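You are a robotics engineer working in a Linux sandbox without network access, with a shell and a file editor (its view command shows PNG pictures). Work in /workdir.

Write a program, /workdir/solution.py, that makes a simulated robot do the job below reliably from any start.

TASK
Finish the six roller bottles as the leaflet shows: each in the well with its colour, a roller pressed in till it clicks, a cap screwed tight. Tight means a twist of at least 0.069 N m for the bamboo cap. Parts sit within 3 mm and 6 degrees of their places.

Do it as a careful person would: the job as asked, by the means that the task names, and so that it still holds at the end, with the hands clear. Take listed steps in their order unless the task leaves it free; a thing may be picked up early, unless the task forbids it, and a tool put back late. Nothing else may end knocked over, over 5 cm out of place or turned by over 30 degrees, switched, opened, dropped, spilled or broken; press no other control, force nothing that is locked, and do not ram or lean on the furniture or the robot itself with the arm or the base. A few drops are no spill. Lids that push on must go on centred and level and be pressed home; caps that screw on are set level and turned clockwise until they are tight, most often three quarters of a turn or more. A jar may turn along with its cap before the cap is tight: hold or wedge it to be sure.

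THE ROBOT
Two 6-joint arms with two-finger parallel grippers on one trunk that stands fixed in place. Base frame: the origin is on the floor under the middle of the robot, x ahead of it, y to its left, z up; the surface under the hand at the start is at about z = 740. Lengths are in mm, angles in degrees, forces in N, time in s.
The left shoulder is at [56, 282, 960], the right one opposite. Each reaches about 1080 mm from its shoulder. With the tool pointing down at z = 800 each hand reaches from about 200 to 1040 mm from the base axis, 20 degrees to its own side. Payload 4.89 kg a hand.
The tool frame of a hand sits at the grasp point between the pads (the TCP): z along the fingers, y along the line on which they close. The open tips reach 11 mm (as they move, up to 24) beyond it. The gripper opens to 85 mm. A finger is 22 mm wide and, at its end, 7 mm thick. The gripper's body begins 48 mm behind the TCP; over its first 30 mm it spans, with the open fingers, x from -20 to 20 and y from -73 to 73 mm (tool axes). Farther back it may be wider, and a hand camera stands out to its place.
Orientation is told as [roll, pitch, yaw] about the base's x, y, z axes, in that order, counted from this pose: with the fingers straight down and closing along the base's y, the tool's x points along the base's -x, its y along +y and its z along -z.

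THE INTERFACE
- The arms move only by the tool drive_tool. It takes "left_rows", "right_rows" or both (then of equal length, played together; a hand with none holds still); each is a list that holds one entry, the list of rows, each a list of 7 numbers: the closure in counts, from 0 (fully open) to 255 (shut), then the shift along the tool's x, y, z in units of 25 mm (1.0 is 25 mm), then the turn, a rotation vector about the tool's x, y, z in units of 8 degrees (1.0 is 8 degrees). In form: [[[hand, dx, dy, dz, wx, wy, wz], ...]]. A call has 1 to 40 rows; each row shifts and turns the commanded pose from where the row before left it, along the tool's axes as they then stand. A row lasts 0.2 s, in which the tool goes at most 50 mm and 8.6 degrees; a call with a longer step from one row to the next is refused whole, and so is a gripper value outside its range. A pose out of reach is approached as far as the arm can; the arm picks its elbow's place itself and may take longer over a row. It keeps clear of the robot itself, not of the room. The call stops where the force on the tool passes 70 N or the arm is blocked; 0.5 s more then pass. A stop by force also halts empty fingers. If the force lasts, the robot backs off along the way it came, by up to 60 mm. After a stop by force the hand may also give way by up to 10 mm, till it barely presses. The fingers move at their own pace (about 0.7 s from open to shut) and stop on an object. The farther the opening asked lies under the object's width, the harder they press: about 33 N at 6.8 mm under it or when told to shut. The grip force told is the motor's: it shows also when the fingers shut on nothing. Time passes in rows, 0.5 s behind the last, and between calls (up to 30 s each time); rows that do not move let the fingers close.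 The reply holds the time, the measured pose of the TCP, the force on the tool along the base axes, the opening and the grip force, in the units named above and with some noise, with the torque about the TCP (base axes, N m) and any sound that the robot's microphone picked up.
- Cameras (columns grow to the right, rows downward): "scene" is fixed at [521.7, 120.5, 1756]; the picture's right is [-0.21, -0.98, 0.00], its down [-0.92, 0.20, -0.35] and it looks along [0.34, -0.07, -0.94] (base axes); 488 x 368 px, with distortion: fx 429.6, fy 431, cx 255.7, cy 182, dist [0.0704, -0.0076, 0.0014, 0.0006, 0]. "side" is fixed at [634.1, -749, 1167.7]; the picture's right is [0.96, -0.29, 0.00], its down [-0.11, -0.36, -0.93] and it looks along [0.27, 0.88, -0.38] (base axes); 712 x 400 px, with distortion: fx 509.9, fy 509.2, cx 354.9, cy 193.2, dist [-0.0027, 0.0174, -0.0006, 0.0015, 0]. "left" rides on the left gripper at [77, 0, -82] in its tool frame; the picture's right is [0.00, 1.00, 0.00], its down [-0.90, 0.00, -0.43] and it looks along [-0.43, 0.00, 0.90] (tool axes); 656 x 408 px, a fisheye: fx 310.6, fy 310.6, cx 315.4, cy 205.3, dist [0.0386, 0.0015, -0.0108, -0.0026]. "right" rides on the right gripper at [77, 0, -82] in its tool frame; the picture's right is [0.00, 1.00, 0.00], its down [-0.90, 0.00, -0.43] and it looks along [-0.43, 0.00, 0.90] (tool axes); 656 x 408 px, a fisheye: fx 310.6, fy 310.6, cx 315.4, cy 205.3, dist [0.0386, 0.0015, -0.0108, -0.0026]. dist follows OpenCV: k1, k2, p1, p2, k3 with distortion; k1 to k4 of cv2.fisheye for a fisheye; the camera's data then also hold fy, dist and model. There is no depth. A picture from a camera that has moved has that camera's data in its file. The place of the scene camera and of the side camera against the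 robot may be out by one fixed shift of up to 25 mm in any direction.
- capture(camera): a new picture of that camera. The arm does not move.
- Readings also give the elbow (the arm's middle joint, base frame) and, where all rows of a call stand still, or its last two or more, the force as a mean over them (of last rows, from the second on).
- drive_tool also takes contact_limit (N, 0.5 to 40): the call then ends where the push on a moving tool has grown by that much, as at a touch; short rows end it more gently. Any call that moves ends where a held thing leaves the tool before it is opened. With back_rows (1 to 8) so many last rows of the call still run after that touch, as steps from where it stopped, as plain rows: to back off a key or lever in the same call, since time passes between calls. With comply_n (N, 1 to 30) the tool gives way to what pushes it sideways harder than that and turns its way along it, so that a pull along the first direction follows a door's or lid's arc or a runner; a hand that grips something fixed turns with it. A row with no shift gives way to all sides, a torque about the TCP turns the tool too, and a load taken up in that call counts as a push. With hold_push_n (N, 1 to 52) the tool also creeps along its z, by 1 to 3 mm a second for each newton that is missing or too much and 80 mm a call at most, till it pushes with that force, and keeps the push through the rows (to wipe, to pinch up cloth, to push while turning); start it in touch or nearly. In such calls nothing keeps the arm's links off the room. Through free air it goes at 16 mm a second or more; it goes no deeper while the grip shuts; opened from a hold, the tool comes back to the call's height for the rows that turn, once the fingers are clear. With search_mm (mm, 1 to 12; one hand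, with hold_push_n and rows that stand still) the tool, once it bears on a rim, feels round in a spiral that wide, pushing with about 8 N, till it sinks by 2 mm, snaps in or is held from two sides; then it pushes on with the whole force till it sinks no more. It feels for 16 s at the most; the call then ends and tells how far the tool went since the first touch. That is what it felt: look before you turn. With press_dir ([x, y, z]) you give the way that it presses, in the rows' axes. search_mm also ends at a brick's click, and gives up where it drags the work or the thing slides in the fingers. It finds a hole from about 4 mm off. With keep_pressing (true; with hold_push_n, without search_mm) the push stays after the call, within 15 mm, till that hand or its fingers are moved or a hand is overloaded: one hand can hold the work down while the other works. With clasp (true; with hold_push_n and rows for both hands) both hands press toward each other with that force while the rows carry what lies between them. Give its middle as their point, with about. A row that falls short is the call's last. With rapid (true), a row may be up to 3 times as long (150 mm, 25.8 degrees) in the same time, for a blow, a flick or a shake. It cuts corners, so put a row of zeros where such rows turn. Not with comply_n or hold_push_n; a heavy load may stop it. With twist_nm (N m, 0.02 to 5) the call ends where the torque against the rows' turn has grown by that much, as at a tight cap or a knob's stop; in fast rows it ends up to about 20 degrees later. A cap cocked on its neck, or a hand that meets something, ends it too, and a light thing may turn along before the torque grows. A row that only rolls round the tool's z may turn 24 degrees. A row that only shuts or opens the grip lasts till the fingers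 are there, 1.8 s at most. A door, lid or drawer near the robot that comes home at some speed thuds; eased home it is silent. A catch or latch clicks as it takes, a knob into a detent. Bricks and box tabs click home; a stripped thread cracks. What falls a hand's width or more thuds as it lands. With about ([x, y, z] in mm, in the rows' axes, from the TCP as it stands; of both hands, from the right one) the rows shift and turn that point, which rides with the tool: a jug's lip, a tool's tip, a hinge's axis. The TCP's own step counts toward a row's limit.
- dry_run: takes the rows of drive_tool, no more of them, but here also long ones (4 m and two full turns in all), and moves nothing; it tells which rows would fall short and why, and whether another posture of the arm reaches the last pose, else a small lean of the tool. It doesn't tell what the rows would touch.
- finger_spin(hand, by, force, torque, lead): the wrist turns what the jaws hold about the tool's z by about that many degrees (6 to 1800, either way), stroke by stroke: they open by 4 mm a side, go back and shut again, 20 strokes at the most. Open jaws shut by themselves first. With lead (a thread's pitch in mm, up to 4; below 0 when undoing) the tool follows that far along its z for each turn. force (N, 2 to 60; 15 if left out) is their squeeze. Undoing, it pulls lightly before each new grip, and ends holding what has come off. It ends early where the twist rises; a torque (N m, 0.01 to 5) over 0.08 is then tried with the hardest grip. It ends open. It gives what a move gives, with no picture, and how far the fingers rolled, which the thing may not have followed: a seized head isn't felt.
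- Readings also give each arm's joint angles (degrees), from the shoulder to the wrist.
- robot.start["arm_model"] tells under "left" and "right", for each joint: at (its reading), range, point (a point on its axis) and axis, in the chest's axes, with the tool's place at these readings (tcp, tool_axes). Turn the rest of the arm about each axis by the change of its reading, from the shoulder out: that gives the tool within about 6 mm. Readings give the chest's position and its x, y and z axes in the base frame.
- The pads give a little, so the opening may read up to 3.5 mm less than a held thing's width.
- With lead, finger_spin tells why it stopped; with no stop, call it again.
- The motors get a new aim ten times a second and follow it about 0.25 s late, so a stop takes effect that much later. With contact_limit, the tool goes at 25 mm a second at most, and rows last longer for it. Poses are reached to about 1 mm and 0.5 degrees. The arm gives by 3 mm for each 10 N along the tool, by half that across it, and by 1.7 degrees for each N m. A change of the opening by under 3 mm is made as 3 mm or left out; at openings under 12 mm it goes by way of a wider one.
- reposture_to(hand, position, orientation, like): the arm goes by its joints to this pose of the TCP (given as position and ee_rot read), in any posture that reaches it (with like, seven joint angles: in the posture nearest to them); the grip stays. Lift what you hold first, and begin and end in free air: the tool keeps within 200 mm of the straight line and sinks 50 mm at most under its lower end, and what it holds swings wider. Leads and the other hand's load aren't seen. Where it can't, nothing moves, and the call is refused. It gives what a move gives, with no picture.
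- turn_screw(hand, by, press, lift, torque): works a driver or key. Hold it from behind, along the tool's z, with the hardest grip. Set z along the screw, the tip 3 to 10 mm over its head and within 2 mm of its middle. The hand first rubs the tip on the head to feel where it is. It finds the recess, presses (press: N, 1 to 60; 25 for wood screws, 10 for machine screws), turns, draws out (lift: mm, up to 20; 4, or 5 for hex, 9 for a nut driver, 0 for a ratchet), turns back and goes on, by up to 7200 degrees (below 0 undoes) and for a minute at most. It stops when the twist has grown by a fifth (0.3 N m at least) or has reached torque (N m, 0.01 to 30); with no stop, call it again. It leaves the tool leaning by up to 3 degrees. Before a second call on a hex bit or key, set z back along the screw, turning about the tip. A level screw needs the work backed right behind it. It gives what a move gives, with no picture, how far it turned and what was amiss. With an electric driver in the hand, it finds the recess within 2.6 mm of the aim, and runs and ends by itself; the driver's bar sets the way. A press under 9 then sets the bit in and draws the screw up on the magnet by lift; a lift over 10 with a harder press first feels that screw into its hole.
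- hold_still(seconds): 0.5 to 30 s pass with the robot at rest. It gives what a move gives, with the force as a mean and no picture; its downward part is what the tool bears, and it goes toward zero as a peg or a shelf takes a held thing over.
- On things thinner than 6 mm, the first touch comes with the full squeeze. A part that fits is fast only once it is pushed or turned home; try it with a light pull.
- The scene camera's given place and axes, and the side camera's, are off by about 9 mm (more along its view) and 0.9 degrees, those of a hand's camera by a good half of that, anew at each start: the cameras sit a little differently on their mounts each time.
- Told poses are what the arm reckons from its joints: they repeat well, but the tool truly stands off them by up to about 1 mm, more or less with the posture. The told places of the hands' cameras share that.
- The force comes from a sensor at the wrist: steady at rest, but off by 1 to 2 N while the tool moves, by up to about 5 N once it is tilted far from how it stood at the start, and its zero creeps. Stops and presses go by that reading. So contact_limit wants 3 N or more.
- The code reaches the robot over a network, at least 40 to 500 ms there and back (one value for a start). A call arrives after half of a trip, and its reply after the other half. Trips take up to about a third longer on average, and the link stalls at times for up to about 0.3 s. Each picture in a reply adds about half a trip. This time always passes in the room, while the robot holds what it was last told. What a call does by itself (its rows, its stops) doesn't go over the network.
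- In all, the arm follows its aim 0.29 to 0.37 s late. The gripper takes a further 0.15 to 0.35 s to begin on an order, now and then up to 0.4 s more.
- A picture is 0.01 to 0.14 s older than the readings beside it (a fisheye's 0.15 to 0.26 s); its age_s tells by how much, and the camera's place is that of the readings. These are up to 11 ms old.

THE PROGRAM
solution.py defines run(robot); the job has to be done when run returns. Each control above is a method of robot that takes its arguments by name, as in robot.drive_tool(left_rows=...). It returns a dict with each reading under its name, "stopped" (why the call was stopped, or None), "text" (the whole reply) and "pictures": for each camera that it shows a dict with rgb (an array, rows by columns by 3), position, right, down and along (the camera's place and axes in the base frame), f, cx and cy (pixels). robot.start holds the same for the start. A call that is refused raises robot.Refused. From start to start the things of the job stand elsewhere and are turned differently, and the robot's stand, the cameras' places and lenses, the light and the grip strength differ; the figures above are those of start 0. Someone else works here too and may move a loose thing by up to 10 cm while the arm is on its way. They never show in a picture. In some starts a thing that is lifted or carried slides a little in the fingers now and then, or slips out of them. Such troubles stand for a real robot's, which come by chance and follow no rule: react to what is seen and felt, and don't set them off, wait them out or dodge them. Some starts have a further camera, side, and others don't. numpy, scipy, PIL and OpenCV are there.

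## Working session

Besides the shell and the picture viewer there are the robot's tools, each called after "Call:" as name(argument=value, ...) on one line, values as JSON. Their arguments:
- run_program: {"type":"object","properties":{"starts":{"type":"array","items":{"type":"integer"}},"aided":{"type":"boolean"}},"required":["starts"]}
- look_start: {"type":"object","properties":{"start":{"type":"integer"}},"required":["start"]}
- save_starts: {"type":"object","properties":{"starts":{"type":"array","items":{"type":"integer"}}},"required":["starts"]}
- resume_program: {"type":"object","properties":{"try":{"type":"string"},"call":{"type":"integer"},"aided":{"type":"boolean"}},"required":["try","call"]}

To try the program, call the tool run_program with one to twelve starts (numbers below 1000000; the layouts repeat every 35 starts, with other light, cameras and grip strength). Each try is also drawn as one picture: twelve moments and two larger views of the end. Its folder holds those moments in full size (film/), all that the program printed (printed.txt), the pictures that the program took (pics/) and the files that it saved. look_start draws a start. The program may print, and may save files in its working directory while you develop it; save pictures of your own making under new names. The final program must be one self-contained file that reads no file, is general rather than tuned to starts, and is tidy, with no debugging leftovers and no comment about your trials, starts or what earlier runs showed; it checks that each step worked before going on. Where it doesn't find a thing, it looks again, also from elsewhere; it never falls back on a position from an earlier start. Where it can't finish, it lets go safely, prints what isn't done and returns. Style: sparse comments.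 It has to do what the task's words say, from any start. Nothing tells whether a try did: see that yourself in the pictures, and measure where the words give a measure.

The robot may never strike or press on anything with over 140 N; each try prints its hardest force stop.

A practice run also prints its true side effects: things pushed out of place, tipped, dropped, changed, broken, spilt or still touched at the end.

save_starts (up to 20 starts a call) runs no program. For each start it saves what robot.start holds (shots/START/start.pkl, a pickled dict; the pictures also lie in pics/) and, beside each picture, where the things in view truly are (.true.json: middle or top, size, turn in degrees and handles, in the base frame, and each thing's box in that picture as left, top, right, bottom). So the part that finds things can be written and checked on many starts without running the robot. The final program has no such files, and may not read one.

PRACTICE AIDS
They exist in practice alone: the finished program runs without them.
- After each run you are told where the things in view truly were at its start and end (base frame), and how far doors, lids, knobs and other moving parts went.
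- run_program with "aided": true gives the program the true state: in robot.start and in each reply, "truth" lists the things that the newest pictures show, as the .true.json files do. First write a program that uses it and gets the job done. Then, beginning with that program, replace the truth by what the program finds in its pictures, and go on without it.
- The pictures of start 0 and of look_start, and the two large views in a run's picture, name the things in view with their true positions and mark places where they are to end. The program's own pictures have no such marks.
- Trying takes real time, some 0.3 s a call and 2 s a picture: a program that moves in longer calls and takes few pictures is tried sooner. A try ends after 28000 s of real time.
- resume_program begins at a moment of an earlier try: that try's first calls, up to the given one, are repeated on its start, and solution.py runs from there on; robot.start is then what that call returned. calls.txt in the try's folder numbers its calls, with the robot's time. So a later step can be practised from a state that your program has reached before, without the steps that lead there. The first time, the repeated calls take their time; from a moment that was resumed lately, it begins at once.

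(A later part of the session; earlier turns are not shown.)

Call:
run_program(starts=[0,5,6,12,13,16,22,27], aided=true)

```text
start 0: the program ran to its end; ended at 1853 s after 964 calls; force stops 0; side effects: none; picture: runs/017_start0/film.png
truly, at the start (base frame, mm): bottle block middle [855.0, 126.0, 752.0], turned -19.0 degrees; purple roller bottle middle [885.0, 331.0, 780.0], turned 93.0 degrees; blue roller bottle middle [983.0, 301.0, 780.0], turned 77.0 degrees; green roller bottle middle [987.0, 493.0, 780.0], turned -130.0 degrees; yellow roller bottle middle [873.0, 258.0, 772.0], turned -92.0 degrees; orange roller bottle middle [969.0, 409.0, 780.0], turned 159.0 degrees; pink roller bottle middle [924.0, 283.0, 780.0], turned 11.0 degrees; steel roller middle [664.0, -104.0, 747.0], turned -166.0 degrees; bamboo cap middle [864.0, -156.0, 758.0], turned 7.0 degrees; steel roller middle [694.0, -222.0, 747.0], turned 106.0 degrees; bamboo cap middle [812.0, -110.0, 758.0], turned -1.0 degrees; steel roller middle [806.0, -35.0, 747.0], turned 66.0 degrees; bamboo cap middle [937.0, -329.0, 750.0], turned -96.0 degrees; steel roller middle [1070.0, -187.0, 747.0], turned -159.0 degrees; bamboo cap middle [981.0, -243.0, 758.0], turned 114.0 degrees; steel roller middle [872.0, -229.0, 755.0], turned 84.0 degrees
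truly, at the end (base frame, mm): bottle block middle [611.0, 103.0, 752.0], turned -90.0 degrees; purple roller bottle middle [617.0, 202.0, 778.0], turned 6.0 degrees; blue roller bottle middle [618.0, 162.0, 778.0], turned -52.0 degrees; green roller bottle middle [618.0, 122.0, 778.0], turned 92.0 degrees; yellow roller bottle middle [619.0, 82.0, 778.0], turned 82.0 degrees; orange roller bottle middle [619.0, 42.0, 778.0], turned -179.0 degrees; pink roller bottle middle [619.0, 2.0, 778.0], turned -132.0 degrees; steel roller middle [619.0, 82.0, 814.0], turned -19.0 degrees; bamboo cap middle [618.0, 122.0, 815.0], turned -103.0 degrees; steel roller middle [619.0, 42.0, 814.0], turned 93.0 degrees; bamboo cap middle [618.0, 162.0, 815.0], turned 175.0 degrees; steel roller middle [617.0, 202.0, 814.0], turned 177.0 degrees; bamboo cap middle [619.0, 2.0, 815.0], turned -5.0 degrees; steel roller middle [619.0, 2.0, 814.0], turned 124.0 degrees; bamboo cap middle [619.0, 42.0, 815.0], turned 176.0 degrees; steel roller middle [618.0, 122.0, 814.0], turned -106.0 degrees
Not done: putting the block back

start 5: the program ran to its end; ended at 1843 s after 964 calls; force stops 0; side effects: none; picture: runs/017_start5/film.png
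truly, at the start (base frame, mm): bottle block middle [856.0, -51.0, 752.0], turned -15.0 degrees; purple roller bottle middle [1023.0, 183.0, 766.0], turned 167.0 degrees; blue roller bottle middle [998.0, 273.0, 780.0], turned -156.0 degrees; green roller bottle middle [990.0, 387.0, 780.0], turned 33.0 degrees; yellow roller bottle middle [822.0, 400.0, 780.0], turned -46.0 degrees; orange roller bottle middle [889.0, 324.0, 780.0], turned 128.0 degrees; pink roller bottle middle [828.0, 185.0, 780.0], turned -26.0 degrees; steel roller middle [698.0, -327.0, 747.0], turned 95.0 degrees; bamboo cap middle [885.0, -369.0, 758.0], turned 120.0 degrees; steel roller middle [668.0, -272.0, 747.0], turned -131.0 degrees; bamboo cap middle [894.0, -316.0, 758.0], turned -124.0 degrees; steel roller middle [721.0, -238.0, 747.0], turned 162.0 degrees; bamboo cap middle [817.0, -410.0, 755.0], turned -88.0 degrees; steel roller middle [878.0, -189.0, 755.0], turned -100.0 degrees; bamboo cap middle [966.0, -401.0, 750.0], turned -97.0 degrees; steel roller middle [989.0, -344.0, 755.0], turned -154.0 degrees
truly, at the end (base frame, mm): bottle block middle [854.0, -53.0, 752.0], turned -16.0 degrees; purple roller bottle middle [760.0, -19.0, 778.0], turned 171.0 degrees; blue roller bottle middle [799.0, -30.0, 778.0], turned 134.0 degrees; green roller bottle middle [837.0, -41.0, 778.0], turned -31.0 degrees; yellow roller bottle middle [875.0, -52.0, 778.0], turned -85.0 degrees; orange roller bottle middle [913.0, -63.0, 778.0], turned 78.0 degrees; pink roller bottle middle [952.0, -73.0, 778.0], turned -54.0 degrees; steel roller middle [799.0, -30.0, 814.0], turned 76.0 degrees; bamboo cap middle [760.0, -19.0, 815.0], turned -110.0 degrees; steel roller middle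 [760.0, -19.0, 814.0], turned -67.0 degrees; bamboo cap middle [799.0, -30.0, 815.0], turned -84.0 degrees; steel roller middle [837.0, -41.0, 814.0], turned -98.0 degrees; bamboo cap middle [913.0, -63.0, 815.0], turned -63.0 degrees; steel roller middle [875.0, -52.0, 814.0], turned -58.0 degrees; bamboo cap middle [952.0, -73.0, 815.0], turned -34.0 degrees; steel roller middle [952.0, -73.0, 814.0], turned -73.0 degrees
All six bottles are finished.

start 6: the program ran to its end; ended at 1827 s after 963 calls; force stops 0; side effects: none; picture: runs/017_start6/film.png
truly, at the start (base frame, mm): bottle block middle [751.0, 14.0, 752.0], turned -26.0 degrees; purple roller bottle middle [766.0, 424.0, 780.0], turned -21.0 degrees; blue roller bottle middle [934.0, 268.0, 780.0], turned -42.0 degrees; green roller bottle middle [825.0, 463.0, 750.0], turned -3.0 degrees; yellow roller bottle middle [958.0, 388.0, 780.0], turned 80.0 degrees; orange roller bottle middle [846.0, 155.0, 772.0], turned -134.0 degrees; pink roller bottle middle [828.0, 358.0, 780.0], turned -23.0 degrees; steel roller middle [618.0, -227.0, 747.0], turned -116.0 degrees; bamboo cap middle [956.0, -220.0, 755.0], turned -20.0 degrees; steel roller middle [676.0, -390.0, 747.0], turned 44.0 degrees; bamboo cap middle [853.0, -412.0, 750.0], turned -106.0 degrees; steel roller middle [656.0, -356.0, 747.0], turned -159.0 degrees; bamboo cap middle [880.0, -163.0, 758.0], turned -45.0 degrees; steel roller middle [812.0, -376.0, 755.0], turned 120.0 degrees; bamboo cap middle [763.0, -160.0, 758.0], turned 143.0 degrees; steel roller middle [902.0, -369.0, 755.0], turned -108.0 degrees
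truly, at the end (base frame, mm): bottle block middle [749.0, 13.0, 752.0], turned -26.0 degrees; purple roller bottle middle [663.0, 63.0, 778.0], turned -57.0 degrees; blue roller bottle middle [699.0, 46.0, 778.0], turned -117.0 degrees; green roller bottle middle [735.0, 28.0, 778.0], turned -79.0 degrees; yellow roller bottle middle [771.0, 10.0, 778.0], turned 168.0 degrees; orange roller bottle middle [807.0, -7.0, 778.0], turned -169.0 degrees; pink roller bottle middle [842.0, -25.0, 778.0], turned -112.0 degrees; steel roller middle [842.0, -25.0, 814.0], turned 13.0 degrees; bamboo cap middle [807.0, -7.0, 815.0], turned -131.0 degrees; steel roller middle [699.0, 46.0, 814.0], turned 96.0 degrees; bamboo cap middle [842.0, -25.0, 815.0], turned -104.0 degrees; steel roller middle [663.0, 63.0, 814.0], turned 7.0 degrees; bamboo cap middle [771.0, 10.0, 815.0], turned -88.0 degrees; steel roller middle [771.0, 10.0, 814.0], turned -22.0 degrees; bamboo cap middle [735.0, 28.0, 815.0], turned 91.0 degrees; steel roller middle [807.0, -7.0, 814.0], turned -19.0 degrees
All six bottles are finished.

start 12: the program ran to its end; ended at 2201 s after 1098 calls; force stops 0; side effects: none; picture: runs/017_start12/film.png
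truly, at the start (base frame, mm): bottle block middle [823.0, 199.0, 752.0], turned 141.0 degrees; purple roller bottle middle [926.0, 525.0, 772.0], turned 143.0 degrees; blue roller bottle middle [754.0, 486.0, 780.0], turned 164.0 degrees; green roller bottle middle [917.0, 478.0, 750.0], turned 86.0 degrees; yellow roller bottle middle [915.0, 435.0, 750.0], turned -92.0 degrees; orange roller bottle middle [836.0, 380.0, 780.0], turned 150.0 degrees; pink roller bottle middle [773.0, 554.0, 780.0], turned -36.0 degrees; steel roller middle [691.0, -101.0, 755.0], turned 135.0 degrees; bamboo cap middle [737.0, -226.0, 750.0], turned 35.0 degrees; steel roller middle [767.0, 65.0, 747.0], turned 55.0 degrees; bamboo cap middle [981.0, -145.0, 750.0], turned -110.0 degrees; steel roller middle [667.0, -94.0, 747.0], turned 125.0 degrees; bamboo cap middle [835.0, 59.0, 755.0], turned 49.0 degrees; steel roller middle [823.0, -203.0, 747.0], turned -127.0 degrees; bamboo cap middle [915.0, 62.0, 754.0], turned 99.0 degrees; steel roller middle [927.0, -11.0, 755.0], turned 166.0 degrees
truly, at the end (base frame, mm): bottle block middle [822.0, 199.0, 752.0], turned 140.0 degrees; purple roller bottle middle [895.0, 130.0, 778.0], turned 63.0 degrees; blue roller bottle middle [864.0, 156.0, 778.0], turned 101.0 degrees; green roller bottle middle [832.0, 182.0, 778.0], turned -27.0 degrees; yellow roller bottle middle [803.0, 207.0, 778.0], turned 177.0 degrees; orange roller bottle middle [772.0, 232.0, 778.0], turned 73.0 degrees; pink roller bottle middle [740.0, 258.0, 778.0], turned -163.0 degrees; steel roller middle [864.0, 156.0, 814.0], turned 80.0 degrees; bamboo cap middle [895.0, 130.0, 815.0], turned 101.0 degrees; steel roller middle [832.0, 182.0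, 814.0], turned -144.0 degrees; bamboo cap middle [772.0, 232.0, 815.0], turned -48.0 degrees; steel roller middle [895.0, 130.0, 814.0], turned 88.0 degrees; bamboo cap middle [864.0, 156.0, 815.0], turned 45.0 degrees; steel roller middle [740.0, 258.0, 814.0], turned -130.0 degrees; bamboo cap middle [832.0, 182.0, 815.0], turned 103.0 degrees; steel roller middle [803.0, 207.0, 814.0], turned 107.0 degrees
All six bottles are finished.

start 13: the program ran to its end; ended at 1792 s after 905 calls; force stops 0; side effects: none; picture: runs/017_start13/film.png
truly, at the start (base frame, mm): bottle block middle [805.0, 19.0, 752.0], turned 84.0 degrees; purple roller bottle middle [810.0, 199.0, 780.0], turned 44.0 degrees; blue roller bottle middle [813.0, 459.0, 750.0], turned -4.0 degrees; green roller bottle middle [832.0, 284.0, 780.0], turned -101.0 degrees; yellow roller bottle middle [846.0, 365.0, 780.0], turned -153.0 degrees; orange roller bottle middle [890.0, 401.0, 780.0], turned 166.0 degrees; pink roller bottle middle [952.0, 316.0, 780.0], turned 149.0 degrees; steel roller middle [790.0, -344.0, 755.0], turned 21.0 degrees; bamboo cap middle [942.0, -296.0, 758.0], turned 55.0 degrees; steel roller middle [711.0, -319.0, 747.0], turned 108.0 degrees; bamboo cap middle [1104.0, -291.0, 750.0], turned -178.0 degrees; steel roller middle [757.0, -426.0, 747.0], turned -72.0 degrees; bamboo cap middle [951.0, -251.0, 758.0], turned 85.0 degrees; steel roller middle [859.0, -213.0, 755.0], turned 35.0 degrees; bamboo cap middle [889.0, -251.0, 758.0], turned 88.0 degrees; steel roller middle [831.0, -136.0, 747.0], turned 79.0 degrees
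truly, at the end (base frame, mm): bottle block middle [805.0, 19.0, 752.0], turned 84.0 degrees; purple roller bottle middle [788.0, -81.0, 778.0], turned -62.0 degrees; blue roller bottle middle [791.0, -40.0, 778.0], turned 166.0 degrees; green roller bottle middle [796.0, -1.0, 778.0], turned -84.0 degrees; yellow roller bottle middle [801.0, 39.0, 778.0], turned 62.0 degrees; orange roller bottle middle [805.0, 79.0, 778.0], turned -177.0 degrees; pink roller bottle middle [809.0, 118.0, 778.0], turned 5.0 degrees; steel roller middle [791.0, -40.0, 814.0], turned 17.0 degrees; bamboo cap middle [788.0, -81.0, 815.0], turned -137.0 degrees; steel roller middle [788.0, -81.0, 814.0], turned 27.0 degrees; bamboo cap middle [801.0, 39.0, 815.0], turned -64.0 degrees; steel roller middle [801.0, 39.0, 814.0], turned -107.0 degrees; bamboo cap middle [791.0, -40.0, 815.0], turned 31.0 degrees; steel roller middle [809.0, 118.0, 814.0], turned 51.0 degrees; bamboo cap middle [809.0, 118.0, 815.0], turned 23.0 degrees; steel roller middle [805.0, 79.0, 814.0], turned -151.0 degrees
All six bottles are finished.

start 16: the program ran to its end; ended at 2881 s after 1705 calls; force stops 0; side effects: none; picture: runs/017_start16/film.png
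truly, at the start (base frame, mm): bottle block middle [748.0, 131.0, 752.0], turned -14.0 degrees; purple roller bottle middle [748.0, 284.0, 780.0], turned -147.0 degrees; blue roller bottle middle [970.0, 313.0, 764.0], turned 40.0 degrees; green roller bottle middle [858.0, 260.0, 772.0], turned -52.0 degrees; yellow roller bottle middle [873.0, 505.0, 780.0], turned 172.0 degrees; orange roller bottle middle [821.0, 555.0, 750.0], turned 0.0 degrees; pink roller bottle middle [920.0, 484.0, 780.0], turned -115.0 degrees; steel roller middle [648.0, -85.0, 747.0], turned 40.0 degrees; bamboo cap middle [841.0, -384.0, 750.0], turned -83.0 degrees; steel roller middle [692.0, -212.0, 755.0], turned 45.0 degrees; bamboo cap middle [1018.0, -119.0, 750.0], turned -162.0 degrees; steel roller middle [697.0, -315.0, 747.0], turned 35.0 degrees; bamboo cap middle [820.0, -53.0, 758.0], turned 94.0 degrees; steel roller middle [750.0, -118.0, 755.0], turned -78.0 degrees; bamboo cap middle [932.0, 25.0, 750.0], turned 80.0 degrees; steel roller middle [936.0, -264.0, 755.0], turned 39.0 degrees
truly, at the end (base frame, mm): bottle block middle [585.0, 114.0, 752.0], turned -92.0 degrees; purple roller bottle middle [596.0, 214.0, 778.0], turned -156.0 degrees; blue roller bottle middle [595.0, 173.0, 778.0], turned -36.0 degrees; green roller bottle middle [594.0, 133.0, 778.0], turned 166.0 degrees; yellow roller bottle middle [592.0, 93.0, 778.0], turned 5.0 degrees; orange roller bottle middle [591.0, 54.0, 778.0], turned 132.0 degrees; pink roller bottle middle [590.0, 14.0, 778.0], turned -179.0 degrees; steel roller middle [591.0, 54.0, 814.0], turned -47.0 degrees; bamboo cap middle [592.0, 93.0, 815.0], turned -119.0 degrees; steel roller middle [595.0, 173.0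, 814.0], turned 126.0 degrees; bamboo cap middle [1014.0, -100.0, 750.0], turned -142.0 degrees; steel roller middle [592.0, 93.0, 814.0], turned -62.0 degrees; bamboo cap middle [594.0, 133.0, 815.0], turned 4.0 degrees; steel roller middle [594.0, 133.0, 814.0], turned -87.0 degrees; bamboo cap middle [580.0, -270.0, 750.0], turned -89.0 degrees; steel roller middle [590.0, 14.0, 814.0], turned 169.0 degrees
Not done: purple bottle, cap; pink bottle, cap; putting the block back

start 22: the program ran to its end; ended at 2498 s after 1243 calls; force stops 0; side effects: none; picture: runs/017_start22/film.png
truly, at the start (base frame, mm): bottle block middle [838.0, 157.0, 752.0], turned -24.0 degrees; purple roller bottle middle [819.0, 311.0, 780.0], turned -180.0 degrees; blue roller bottle middle [913.0, 228.0, 750.0], turned 0.0 degrees; green roller bottle middle [802.0, 260.0, 772.0], turned 178.0 degrees; yellow roller bottle middle [875.0, 492.0, 780.0], turned -167.0 degrees; orange roller bottle middle [939.0, 504.0, 780.0], turned 155.0 degrees; pink roller bottle middle [940.0, 331.0, 780.0], turned -81.0 degrees; steel roller middle [739.0, -228.0, 755.0], turned -147.0 degrees; bamboo cap middle [798.0, -91.0, 758.0], turned -158.0 degrees; steel roller middle [679.0, -289.0, 751.0], turned 58.0 degrees; bamboo cap middle [925.0, -37.0, 754.0], turned 101.0 degrees; steel roller middle [744.0, -151.0, 755.0], turned -54.0 degrees; bamboo cap middle [915.0, -275.0, 758.0], turned 115.0 degrees; steel roller middle [878.0, -171.0, 755.0], turned 28.0 degrees; bamboo cap middle [1011.0, -154.0, 750.0], turned 39.0 degrees; steel roller middle [847.0, -18.0, 747.0], turned -85.0 degrees
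truly, at the end (base frame, mm): bottle block middle [837.0, 157.0, 752.0], turned -24.0 degrees; purple roller bottle middle [749.0, 205.0, 778.0], turned 177.0 degrees; blue roller bottle middle [786.0, 188.0, 778.0], turned 155.0 degrees; green roller bottle middle [822.0, 172.0, 778.0], turned 97.0 degrees; yellow roller bottle middle [858.0, 155.0, 778.0], turned 143.0 degrees; orange roller bottle middle [895.0, 138.0, 778.0], turned 98.0 degrees; pink roller bottle middle [931.0, 122.0, 778.0], turned -166.0 degrees; steel roller middle [749.0, 205.0, 814.0], turned 115.0 degrees; bamboo cap middle [749.0, 205.0, 815.0], turned -93.0 degrees; steel roller middle [786.0, 188.0, 814.0], turned 168.0 degrees; bamboo cap middle [822.0, 172.0, 815.0], turned -94.0 degrees; steel roller middle [895.0, 138.0, 814.0], turned -177.0 degrees; bamboo cap middle [786.0, 188.0, 815.0], turned -116.0 degrees; steel roller middle [858.0, 155.0, 814.0], turned 14.0 degrees; bamboo cap middle [895.0, 138.0, 815.0], turned -166.0 degrees; steel roller middle [931.0, 122.0, 814.0], turned 9.0 degrees
All six bottles are finished.

start 27: the program ran to its end; ended at 1884 s after 1013 calls; force stops 0; side effects: none; picture: runs/017_start27/film.png
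truly, at the start (base frame, mm): bottle block middle [732.0, 158.0, 752.0], turned 152.0 degrees; purple roller bottle middle [933.0, 442.0, 780.0], turned -159.0 degrees; blue roller bottle middle [889.0, 380.0, 780.0], turned 125.0 degrees; green roller bottle middle [898.0, 520.0, 772.0], turned 126.0 degrees; yellow roller bottle middle [900.0, 208.0, 750.0], turned -152.0 degrees; orange roller bottle middle [975.0, 361.0, 772.0], turned 62.0 degrees; pink roller bottle middle [890.0, 312.0, 780.0], turned -19.0 degrees; steel roller middle [693.0, -161.0, 755.0], turned 11.0 degrees; bamboo cap middle [802.0, -231.0, 758.0], turned -2.0 degrees; steel roller middle [743.0, -220.0, 755.0], turned 171.0 degrees; bamboo cap middle [856.0, -81.0, 758.0], turned -121.0 degrees; steel roller middle [673.0, -202.0, 747.0], turned 138.0 degrees; bamboo cap middle [865.0, -58.0, 758.0], turned -134.0 degrees; steel roller middle [899.0, -216.0, 755.0], turned 35.0 degrees; bamboo cap middle [752.0, -145.0, 763.0], turned 106.0 degrees; steel roller middle [817.0, -275.0, 755.0], turned 39.0 degrees
truly, at the end (base frame, mm): bottle block middle [734.0, 158.0, 752.0], turned 151.0 degrees; purple roller bottle middle [818.0, 103.0, 778.0], turned 160.0 degrees; blue roller bottle middle [783.0, 122.0, 778.0], turned -162.0 degrees; green roller bottle middle [748.0, 141.0, 778.0], turned -26.0 degrees; yellow roller bottle middle [713.0, 161.0, 778.0], turned -164.0 degrees; orange roller bottle middle [678.0, 180.0, 778.0], turned -35.0 degrees; pink roller bottle middle [643.0, 200.0, 778.0], turned 18.0 degrees; steel roller middle [783.0, 122.0, 814.0], turned 76.0 degrees; bamboo cap middle [580.0, -270.0, 750.0], turned -90.0 degrees; steel roller middle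 [748.0, 141.0, 814.0], turned 170.0 degrees; bamboo cap middle [748.0, 141.0, 815.0], turned 48.0 degrees; steel roller middle [818.0, 103.0, 814.0], turned 101.0 degrees; bamboo cap middle [713.0, 161.0, 815.0], turned 111.0 degrees; steel roller middle [678.0, 180.0, 814.0], turned 150.0 degrees; bamboo cap middle [818.0, 103.0, 815.0], turned 11.0 degrees; steel roller middle [713.0, 161.0, 814.0], turned 159.0 degrees
Not done: pink bottle, roller
```

```bash
cd /workdir && ls runs | tail -20 && wc -l src/* && cat lg.sh dl.sh build.sh
```

```text
011_start26
011_start29
011_start34
011_start6
012_start0
012_start12
012_start27
012_start6
013_start0
014_start0
015_start0
016_start0
017_start0
017_start12
017_start13
017_start16
017_start22
017_start27
017_start5
017_start6
  146 src/a_core.py
  136 src/b_arm.py
   95 src/c_view.py
   45 src/collect.py
   95 src/d_block.py
   92 src/dbg.py
   80 src/e_fixed.py
  216 src/f_parts.py
  100 src/g_scene.py
  212 src/h_plan.py
  499 src/i_job.py
   65 src/x0.py
   12 src/x1.py
 1793 total
#!/bin/sh
# lg.sh run from to [pattern]
awk -v a=$2 -v b=$3 '$1+0>=a && $1+0<=b && $1 ~ /^[0-9]+$/' runs/$1/log.txt | grep -E "${4:-.}" | sed 's/  */ /g; s/ s1.00 l1.00//; s/, /,/g; s/-0\.0\([],]\)/0\1/g; s/\.0\([],]\)/\1/g; s/TRUE [a-z ]*err/err/' | cut -c1-160
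#!/bin/sh
awk -v a=$2 -v b=$3 '$1+0>=a && $1+0<=b' runs/$1/drive.txt | sed "s/('hold_push_n', /H/; s/('twist_nm', /T/; s/('contact_limit', /C/; s/('rapid', True)/R/; s/; the commanded pose is now the measured one//; s/the force on the tool changed by as much as was asked/CONTACT/; s/the torque grew by the amount asked/TWIST/; s/ (.* hand)//; s/ t[0-9.]* / /" | cut -c1-230
#!/bin/sh
# ./build.sh -> development build with logging; ./build.sh final -> the finished program
cd /workdir
if [ "$1" = final ]; then cat src/[a-i]_*.py > solution.py; else cat src/[a-i]_*.py src/dbg.py $1 > solution.py; fi
python -m py_compile solution.py && wc -l solution.py
```

```bash
cd /workdir && cat src/a_core.py src/b_arm.py
```

```text
"""Finishes six roller bottles: bottles into their wells, rollers pressed in, caps screwed tight.

Lengths are in mm, angles in degrees and forces in N, in the base frame unless said otherwise.
"""
from collections import namedtuple
from contextlib import contextmanager, suppress
from dataclasses import dataclass
from functools import cache, lru_cache
from itertools import product

import cv2
import numpy as np
from scipy import ndimage
from scipy.optimize import least_squares, linear_sum_assignment
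from scipy.spatial.transform import Rotation

TABLE = 740.0
UP = np.array([0.0, 0.0, 1.0])
TOOL_DOWN = np.diag([-1.0, 1.0, -1.0])
CAMERA_AT = np.array([77.0, 0.0, -82.0])
CAMERA_AXES = np.array([[0, 1, 0], [-0.9026, 0, -0.4305], [-0.4305, 0, 0.9026]]).T
OPEN = 85.5
RNG = np.random.default_rng(0)


class Setback(Exception):
    """A step did not work and has to be planned anew."""


# ---------------------------------------------------------------- geometry

def norm(v):
    return np.linalg.norm(v, axis=-1)


def unit(v):
    return v / (norm(v)[..., None] + 1e-12)


def dot(a, b):
    return np.sum(a * b, axis=-1)


def heading(deg):
    a = np.radians(deg)
    return np.stack([np.cos(a), np.sin(a), 0 * a], -1)


def azimuth(v):
    return np.degrees(np.arctan2(v[..., 1], v[..., 0]))


def wrap(deg):
    return (deg + 180) % 360 - 180


def angle(a, b):
    return np.degrees(np.arccos(np.clip(dot(unit(a), unit(b)), -1, 1)))


def turn(rotvec):
    return Rotation.from_rotvec(np.array(rotvec, float), degrees=True).as_matrix()


def turn_between(R0, R1):
    return Rotation.from_matrix(np.swapaxes(R0, -1, -2) @ R1).as_rotvec(degrees=True)


def align(a, b):
    return turn(unit(np.cross(a, b)) * angle(a, b)[..., None])


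def tool_axes(roll, pitch, yaw):
    angles = np.stack(np.broadcast_arrays(roll, pitch, yaw), -1)
    return Rotation.from_euler("xyz", angles, degrees=True).as_matrix() @ TOOL_DOWN


def at_height(p, z):
    return np.array([p[0], p[1], z], float)


def grid(*axes):
    return np.stack(np.meshgrid(*axes, indexing="ij"), -1).reshape(-1, len(axes)).astype(float)


def tip(width):
    """How far the finger tips reach beyond the TCP at this opening."""
    return np.sqrt(57.5 ** 2 - (width / 2 - 5.5) ** 2) - 33


class Frame:
    """A place and a turn about the vertical."""

    def __init__(self, origin, yaw):
        self.origin, self.yaw = np.array(origin, float), float(yaw)
        self.axes = turn(UP * yaw)

    def world(self, local):
        return self.origin + np.asarray(local, float) @ self.axes.T

    def local(self, world):
        return (world - self.origin) @ self.axes


class Linkage:
    """Closed-form kinematics of one arm in its elbow-up posture."""

    UPPER, FORE, OFFSET, WRIST, TOOL = 425.0, 392.0, 134.0, 100.0, 242.0

    def __init__(self, side):
        self.side = side
        self.base = np.array([60.0, 420.0 * side, 960.0])

    def solve(self, p, R):
        """Spare stretch, the wrist's pitch, sway and roll, and the places of its two joints."""
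        z = R[..., 2]
        centre = p - self.TOOL * z - self.base
        lean = np.arcsin(np.clip(self.OFFSET / norm(centre[..., :2]), 0, 1))
        out = heading(azimuth(centre) + self.side * np.degrees(lean))
        across = np.cross(UP, out)
        link = unit(np.cross(z, across))
        wrist = centre - self.WRIST * link
        spare = self.UPPER + self.FORE - np.hypot(dot(wrist, out), wrist[..., 2])
        angles = np.degrees(np.stack([
            np.arctan2(link[..., 2], dot(link, out)),
            np.arcsin(np.clip(dot(z, across), -1, 1)),
            np.arctan2(dot(R[..., 1], link), -dot(R[..., 0], link))], -1))
        forearm = wrist + across * self.side * self.OFFSET
        return spare, angles, self.base + np.stack([centre, wrist, forearm], -2)

    def reaches(self, p, R, margin=4.0):
        spare, angles, _ = self.solve(p, R)
        return (spare > margin) & (spare < 520) & np.all(np.abs(angles) < [72, 60, 167], -1)

    def axes(self, p, angles):
        """The tool's axes at p for a given pitch, sway and roll of the wrist."""
        pitch, sway, roll = np.radians(angles)
        rel = p - self.base
        aside = self.TOOL * np.sin(sway) - self.side * self.OFFSET
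        out = heading(azimuth(rel) - np.degrees(np.arcsin(np.clip(aside / norm(rel[:2]), -1, 1))))
        link = out * np.cos(pitch) + UP * np.sin(pitch)
        z = (out * np.sin(pitch) - UP * np.cos(pitch)) * np.cos(sway) + np.cross(UP, out) * np.sin(sway)
        x = -link * np.cos(roll) - np.cross(z, link) * np.sin(roll)
        return np.stack([x, np.cross(z, x), z], -1)


# ---------------------------------------------------------------- arms

class Arm:
    """One arm with its gripper and camera."""

    def __init__(self, robot, name, readings):
        self.robot, self.name, self.readings = robot, name, readings
        self.side = 1 if name == "left" else -1
        self.links = Linkage(self.side)
        self.mount = np.zeros(6)
        self.rest = np.array([480.0, 450 * self.side, 1050]), TOOL_DOWN
        self.opening = OPEN
        self.aim = self.pose()
        self.held = self.load = self.last_seen = self.lost = None
        self.sounds = ""

    def read(self, what):
        return self.readings[f"{self.name}_{what}"]

    def pose(self):
        return np.array(self.read("position"), float), tool_axes(*self.read("ee_rot"))

    def width(self):
        return self.read("grip_width")

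    def row(self, shift=(0, 0, 0), spin=(0, 0, 0)):
        closure = round(float(np.clip(255 * (1 - self.opening / OPEN), 0, 255)))
        return [closure] + [float(v) / 25 for v in shift] + [float(v) / 8 for v in spin]

    def drive(self, rows, **options):
        for first in range(0, len(rows), 40):
            try:
                reply = self.robot.drive_tool(**{f"{self.name}_rows": [rows[first:first + 40]]}, **options)
            except self.robot.Refused as refusal:
                raise Setback(f"a move was refused: {refusal}")
            self.readings.update(reply)
            self.sounds += str(reply.get("heard") or "")
            self.aim = self.pose()
            if reply["stopped"]:
                break
        return reply

    def path(self, start, stops, step=50.0, swing=18.0):
        """Poses along straight lines through the stops, the wrist kept within its range."""
        poses = [start]
        for p1, R1 in stops:
            p0, R0 = poses[-1]
            a0, a1 = self.links.solve(p0, R0)[1], self.links.solve(p1, R1)[1]
            spin = turn_between(R0, R1)
            direct = norm(spin) < 15 and abs(a1[2] - a0[2]) < 120
            sweep = norm(spin) if direct else max(norm(spin), norm(a1 - a0))
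            count = int(max(1, np.ceil(np.hypot(norm(p1 - p0) / step, sweep / swing))))
            for t in np.arange(1, count + 1) / count:
                p = p0 + t * (p1 - p0)
                poses.append((p, R0 @ turn(t * spin) if direct else self.links.axes(p, a0 + t * (a1 - a0))))
        return poses

    def follow(self, stops, step=50.0, swing=18.0, settle=2, **options):
        poses = self.path(self.aim, stops, step, swing)
        steps = [(R0.T @ (p1 - p0), turn_between(R0, R1)) for (p0, R0), (p1, R1) in zip(poses, poses[1:])]
        if any(norm(shift) > 49 or norm(spin) > 8.5 for shift, spin in steps):
            options["rapid"] = True
        reply = self.drive([self.row(*s) for s in steps] + [self.row()] * settle, **options)
        (p, R), (want_p, want_R) = self.pose(), poses[-1]
        off = turn_between(want_R, R)
        if not reply["stopped"] and norm(p - want_p) < 1.5 and norm(off) < 1:
            self.aim = want_p + 0.4 * (p - want_p), want_R @ turn(0.4 * off)
        return reply

    def go(self, *stops, **options):
        """Moves through free air and checks that the last stop is reached."""
        p, R = stops[-1]
        for _ in range(2):
            reply = self.follow(stops, **options)
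            if reply["stopped"]:
                self.check_grip()
                raise Setback(f"the {self.name} arm was stopped: {reply['stopped']}")
            if norm(self.pose()[0] - p) < 2 and norm(turn_between(self.pose()[1], R)) < 1.5:
                return
            stops = stops[-1:]
        raise Setback(f"the {self.name} arm fell short")

    def lower(self, p):
        """Moves slowly to p until a touch holds the tool twice; tells how much of the way is left."""
        way, R, left = unit(p - self.aim[0]), self.aim[1], np.inf
        for _ in range(5):
            reply = self.follow([(p, R)], step=2.5, settle=0, contact_limit=4)
            before, left = left, float((p - self.pose()[0]) @ way)
            if not reply["stopped"] or left < 0.7 or before - left < 0.7:
                break
        return left

    def push(self, force, **options):
        down = [float(v) for v in -self.aim[1][2]]
        self.drive([self.row()] * 8, hold_push_n=force, press_dir=down, **options)
        self.unload()

    def unload(self):
        """Takes back the give of the arm under a downward push."""
        self.drive([self.row(self.aim[1][2] * 0.4 * max(self.read("force")[2] - 3, 0))])

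    def twist(self):
        """Turns the hand a little clockwise and tells the torque that has built up against it."""
        before = self.read("wrist_torque")[2]
        self.drive([self.row(spin=5 * UP)] * 9)
        return self.read("wrist_torque")[2] - before

    def release(self):
        self.held = None
        self.grip(min(self.width() + 10, OPEN))

    def check_grip(self):
        if self.held is not None:
            kind = self.held.kind
            if not -3.5 < self.width() - 2 * (kind.half if abs(self.held.axis[1]) > 0.7 else kind.radius) < 1.5:
                self.lost = self.last_seen
                self.held = None
                raise Setback(f"the {kind.name} is not in the fingers")

    def points(self):
        """The hand with its load, in the tool frame."""
        loaded = self.held is not None or self.load is not None
        points = hand_points(round(self.width() if loaded else self.opening))[0]
        return np.concatenate([points, self.load if self.held is None else self.held.skin(7, 8)]) if loaded else points

    def grip(self, opening):
        self.opening, aim = opening, self.aim
        self.drive([self.row()])
        if norm(self.aim[0] - aim[0]) < 1.5:
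            self.aim = aim
        return self.width()

    def picture(self):
        return View(self.robot.capture(camera=self.name)["pictures"][self.name], self)
```

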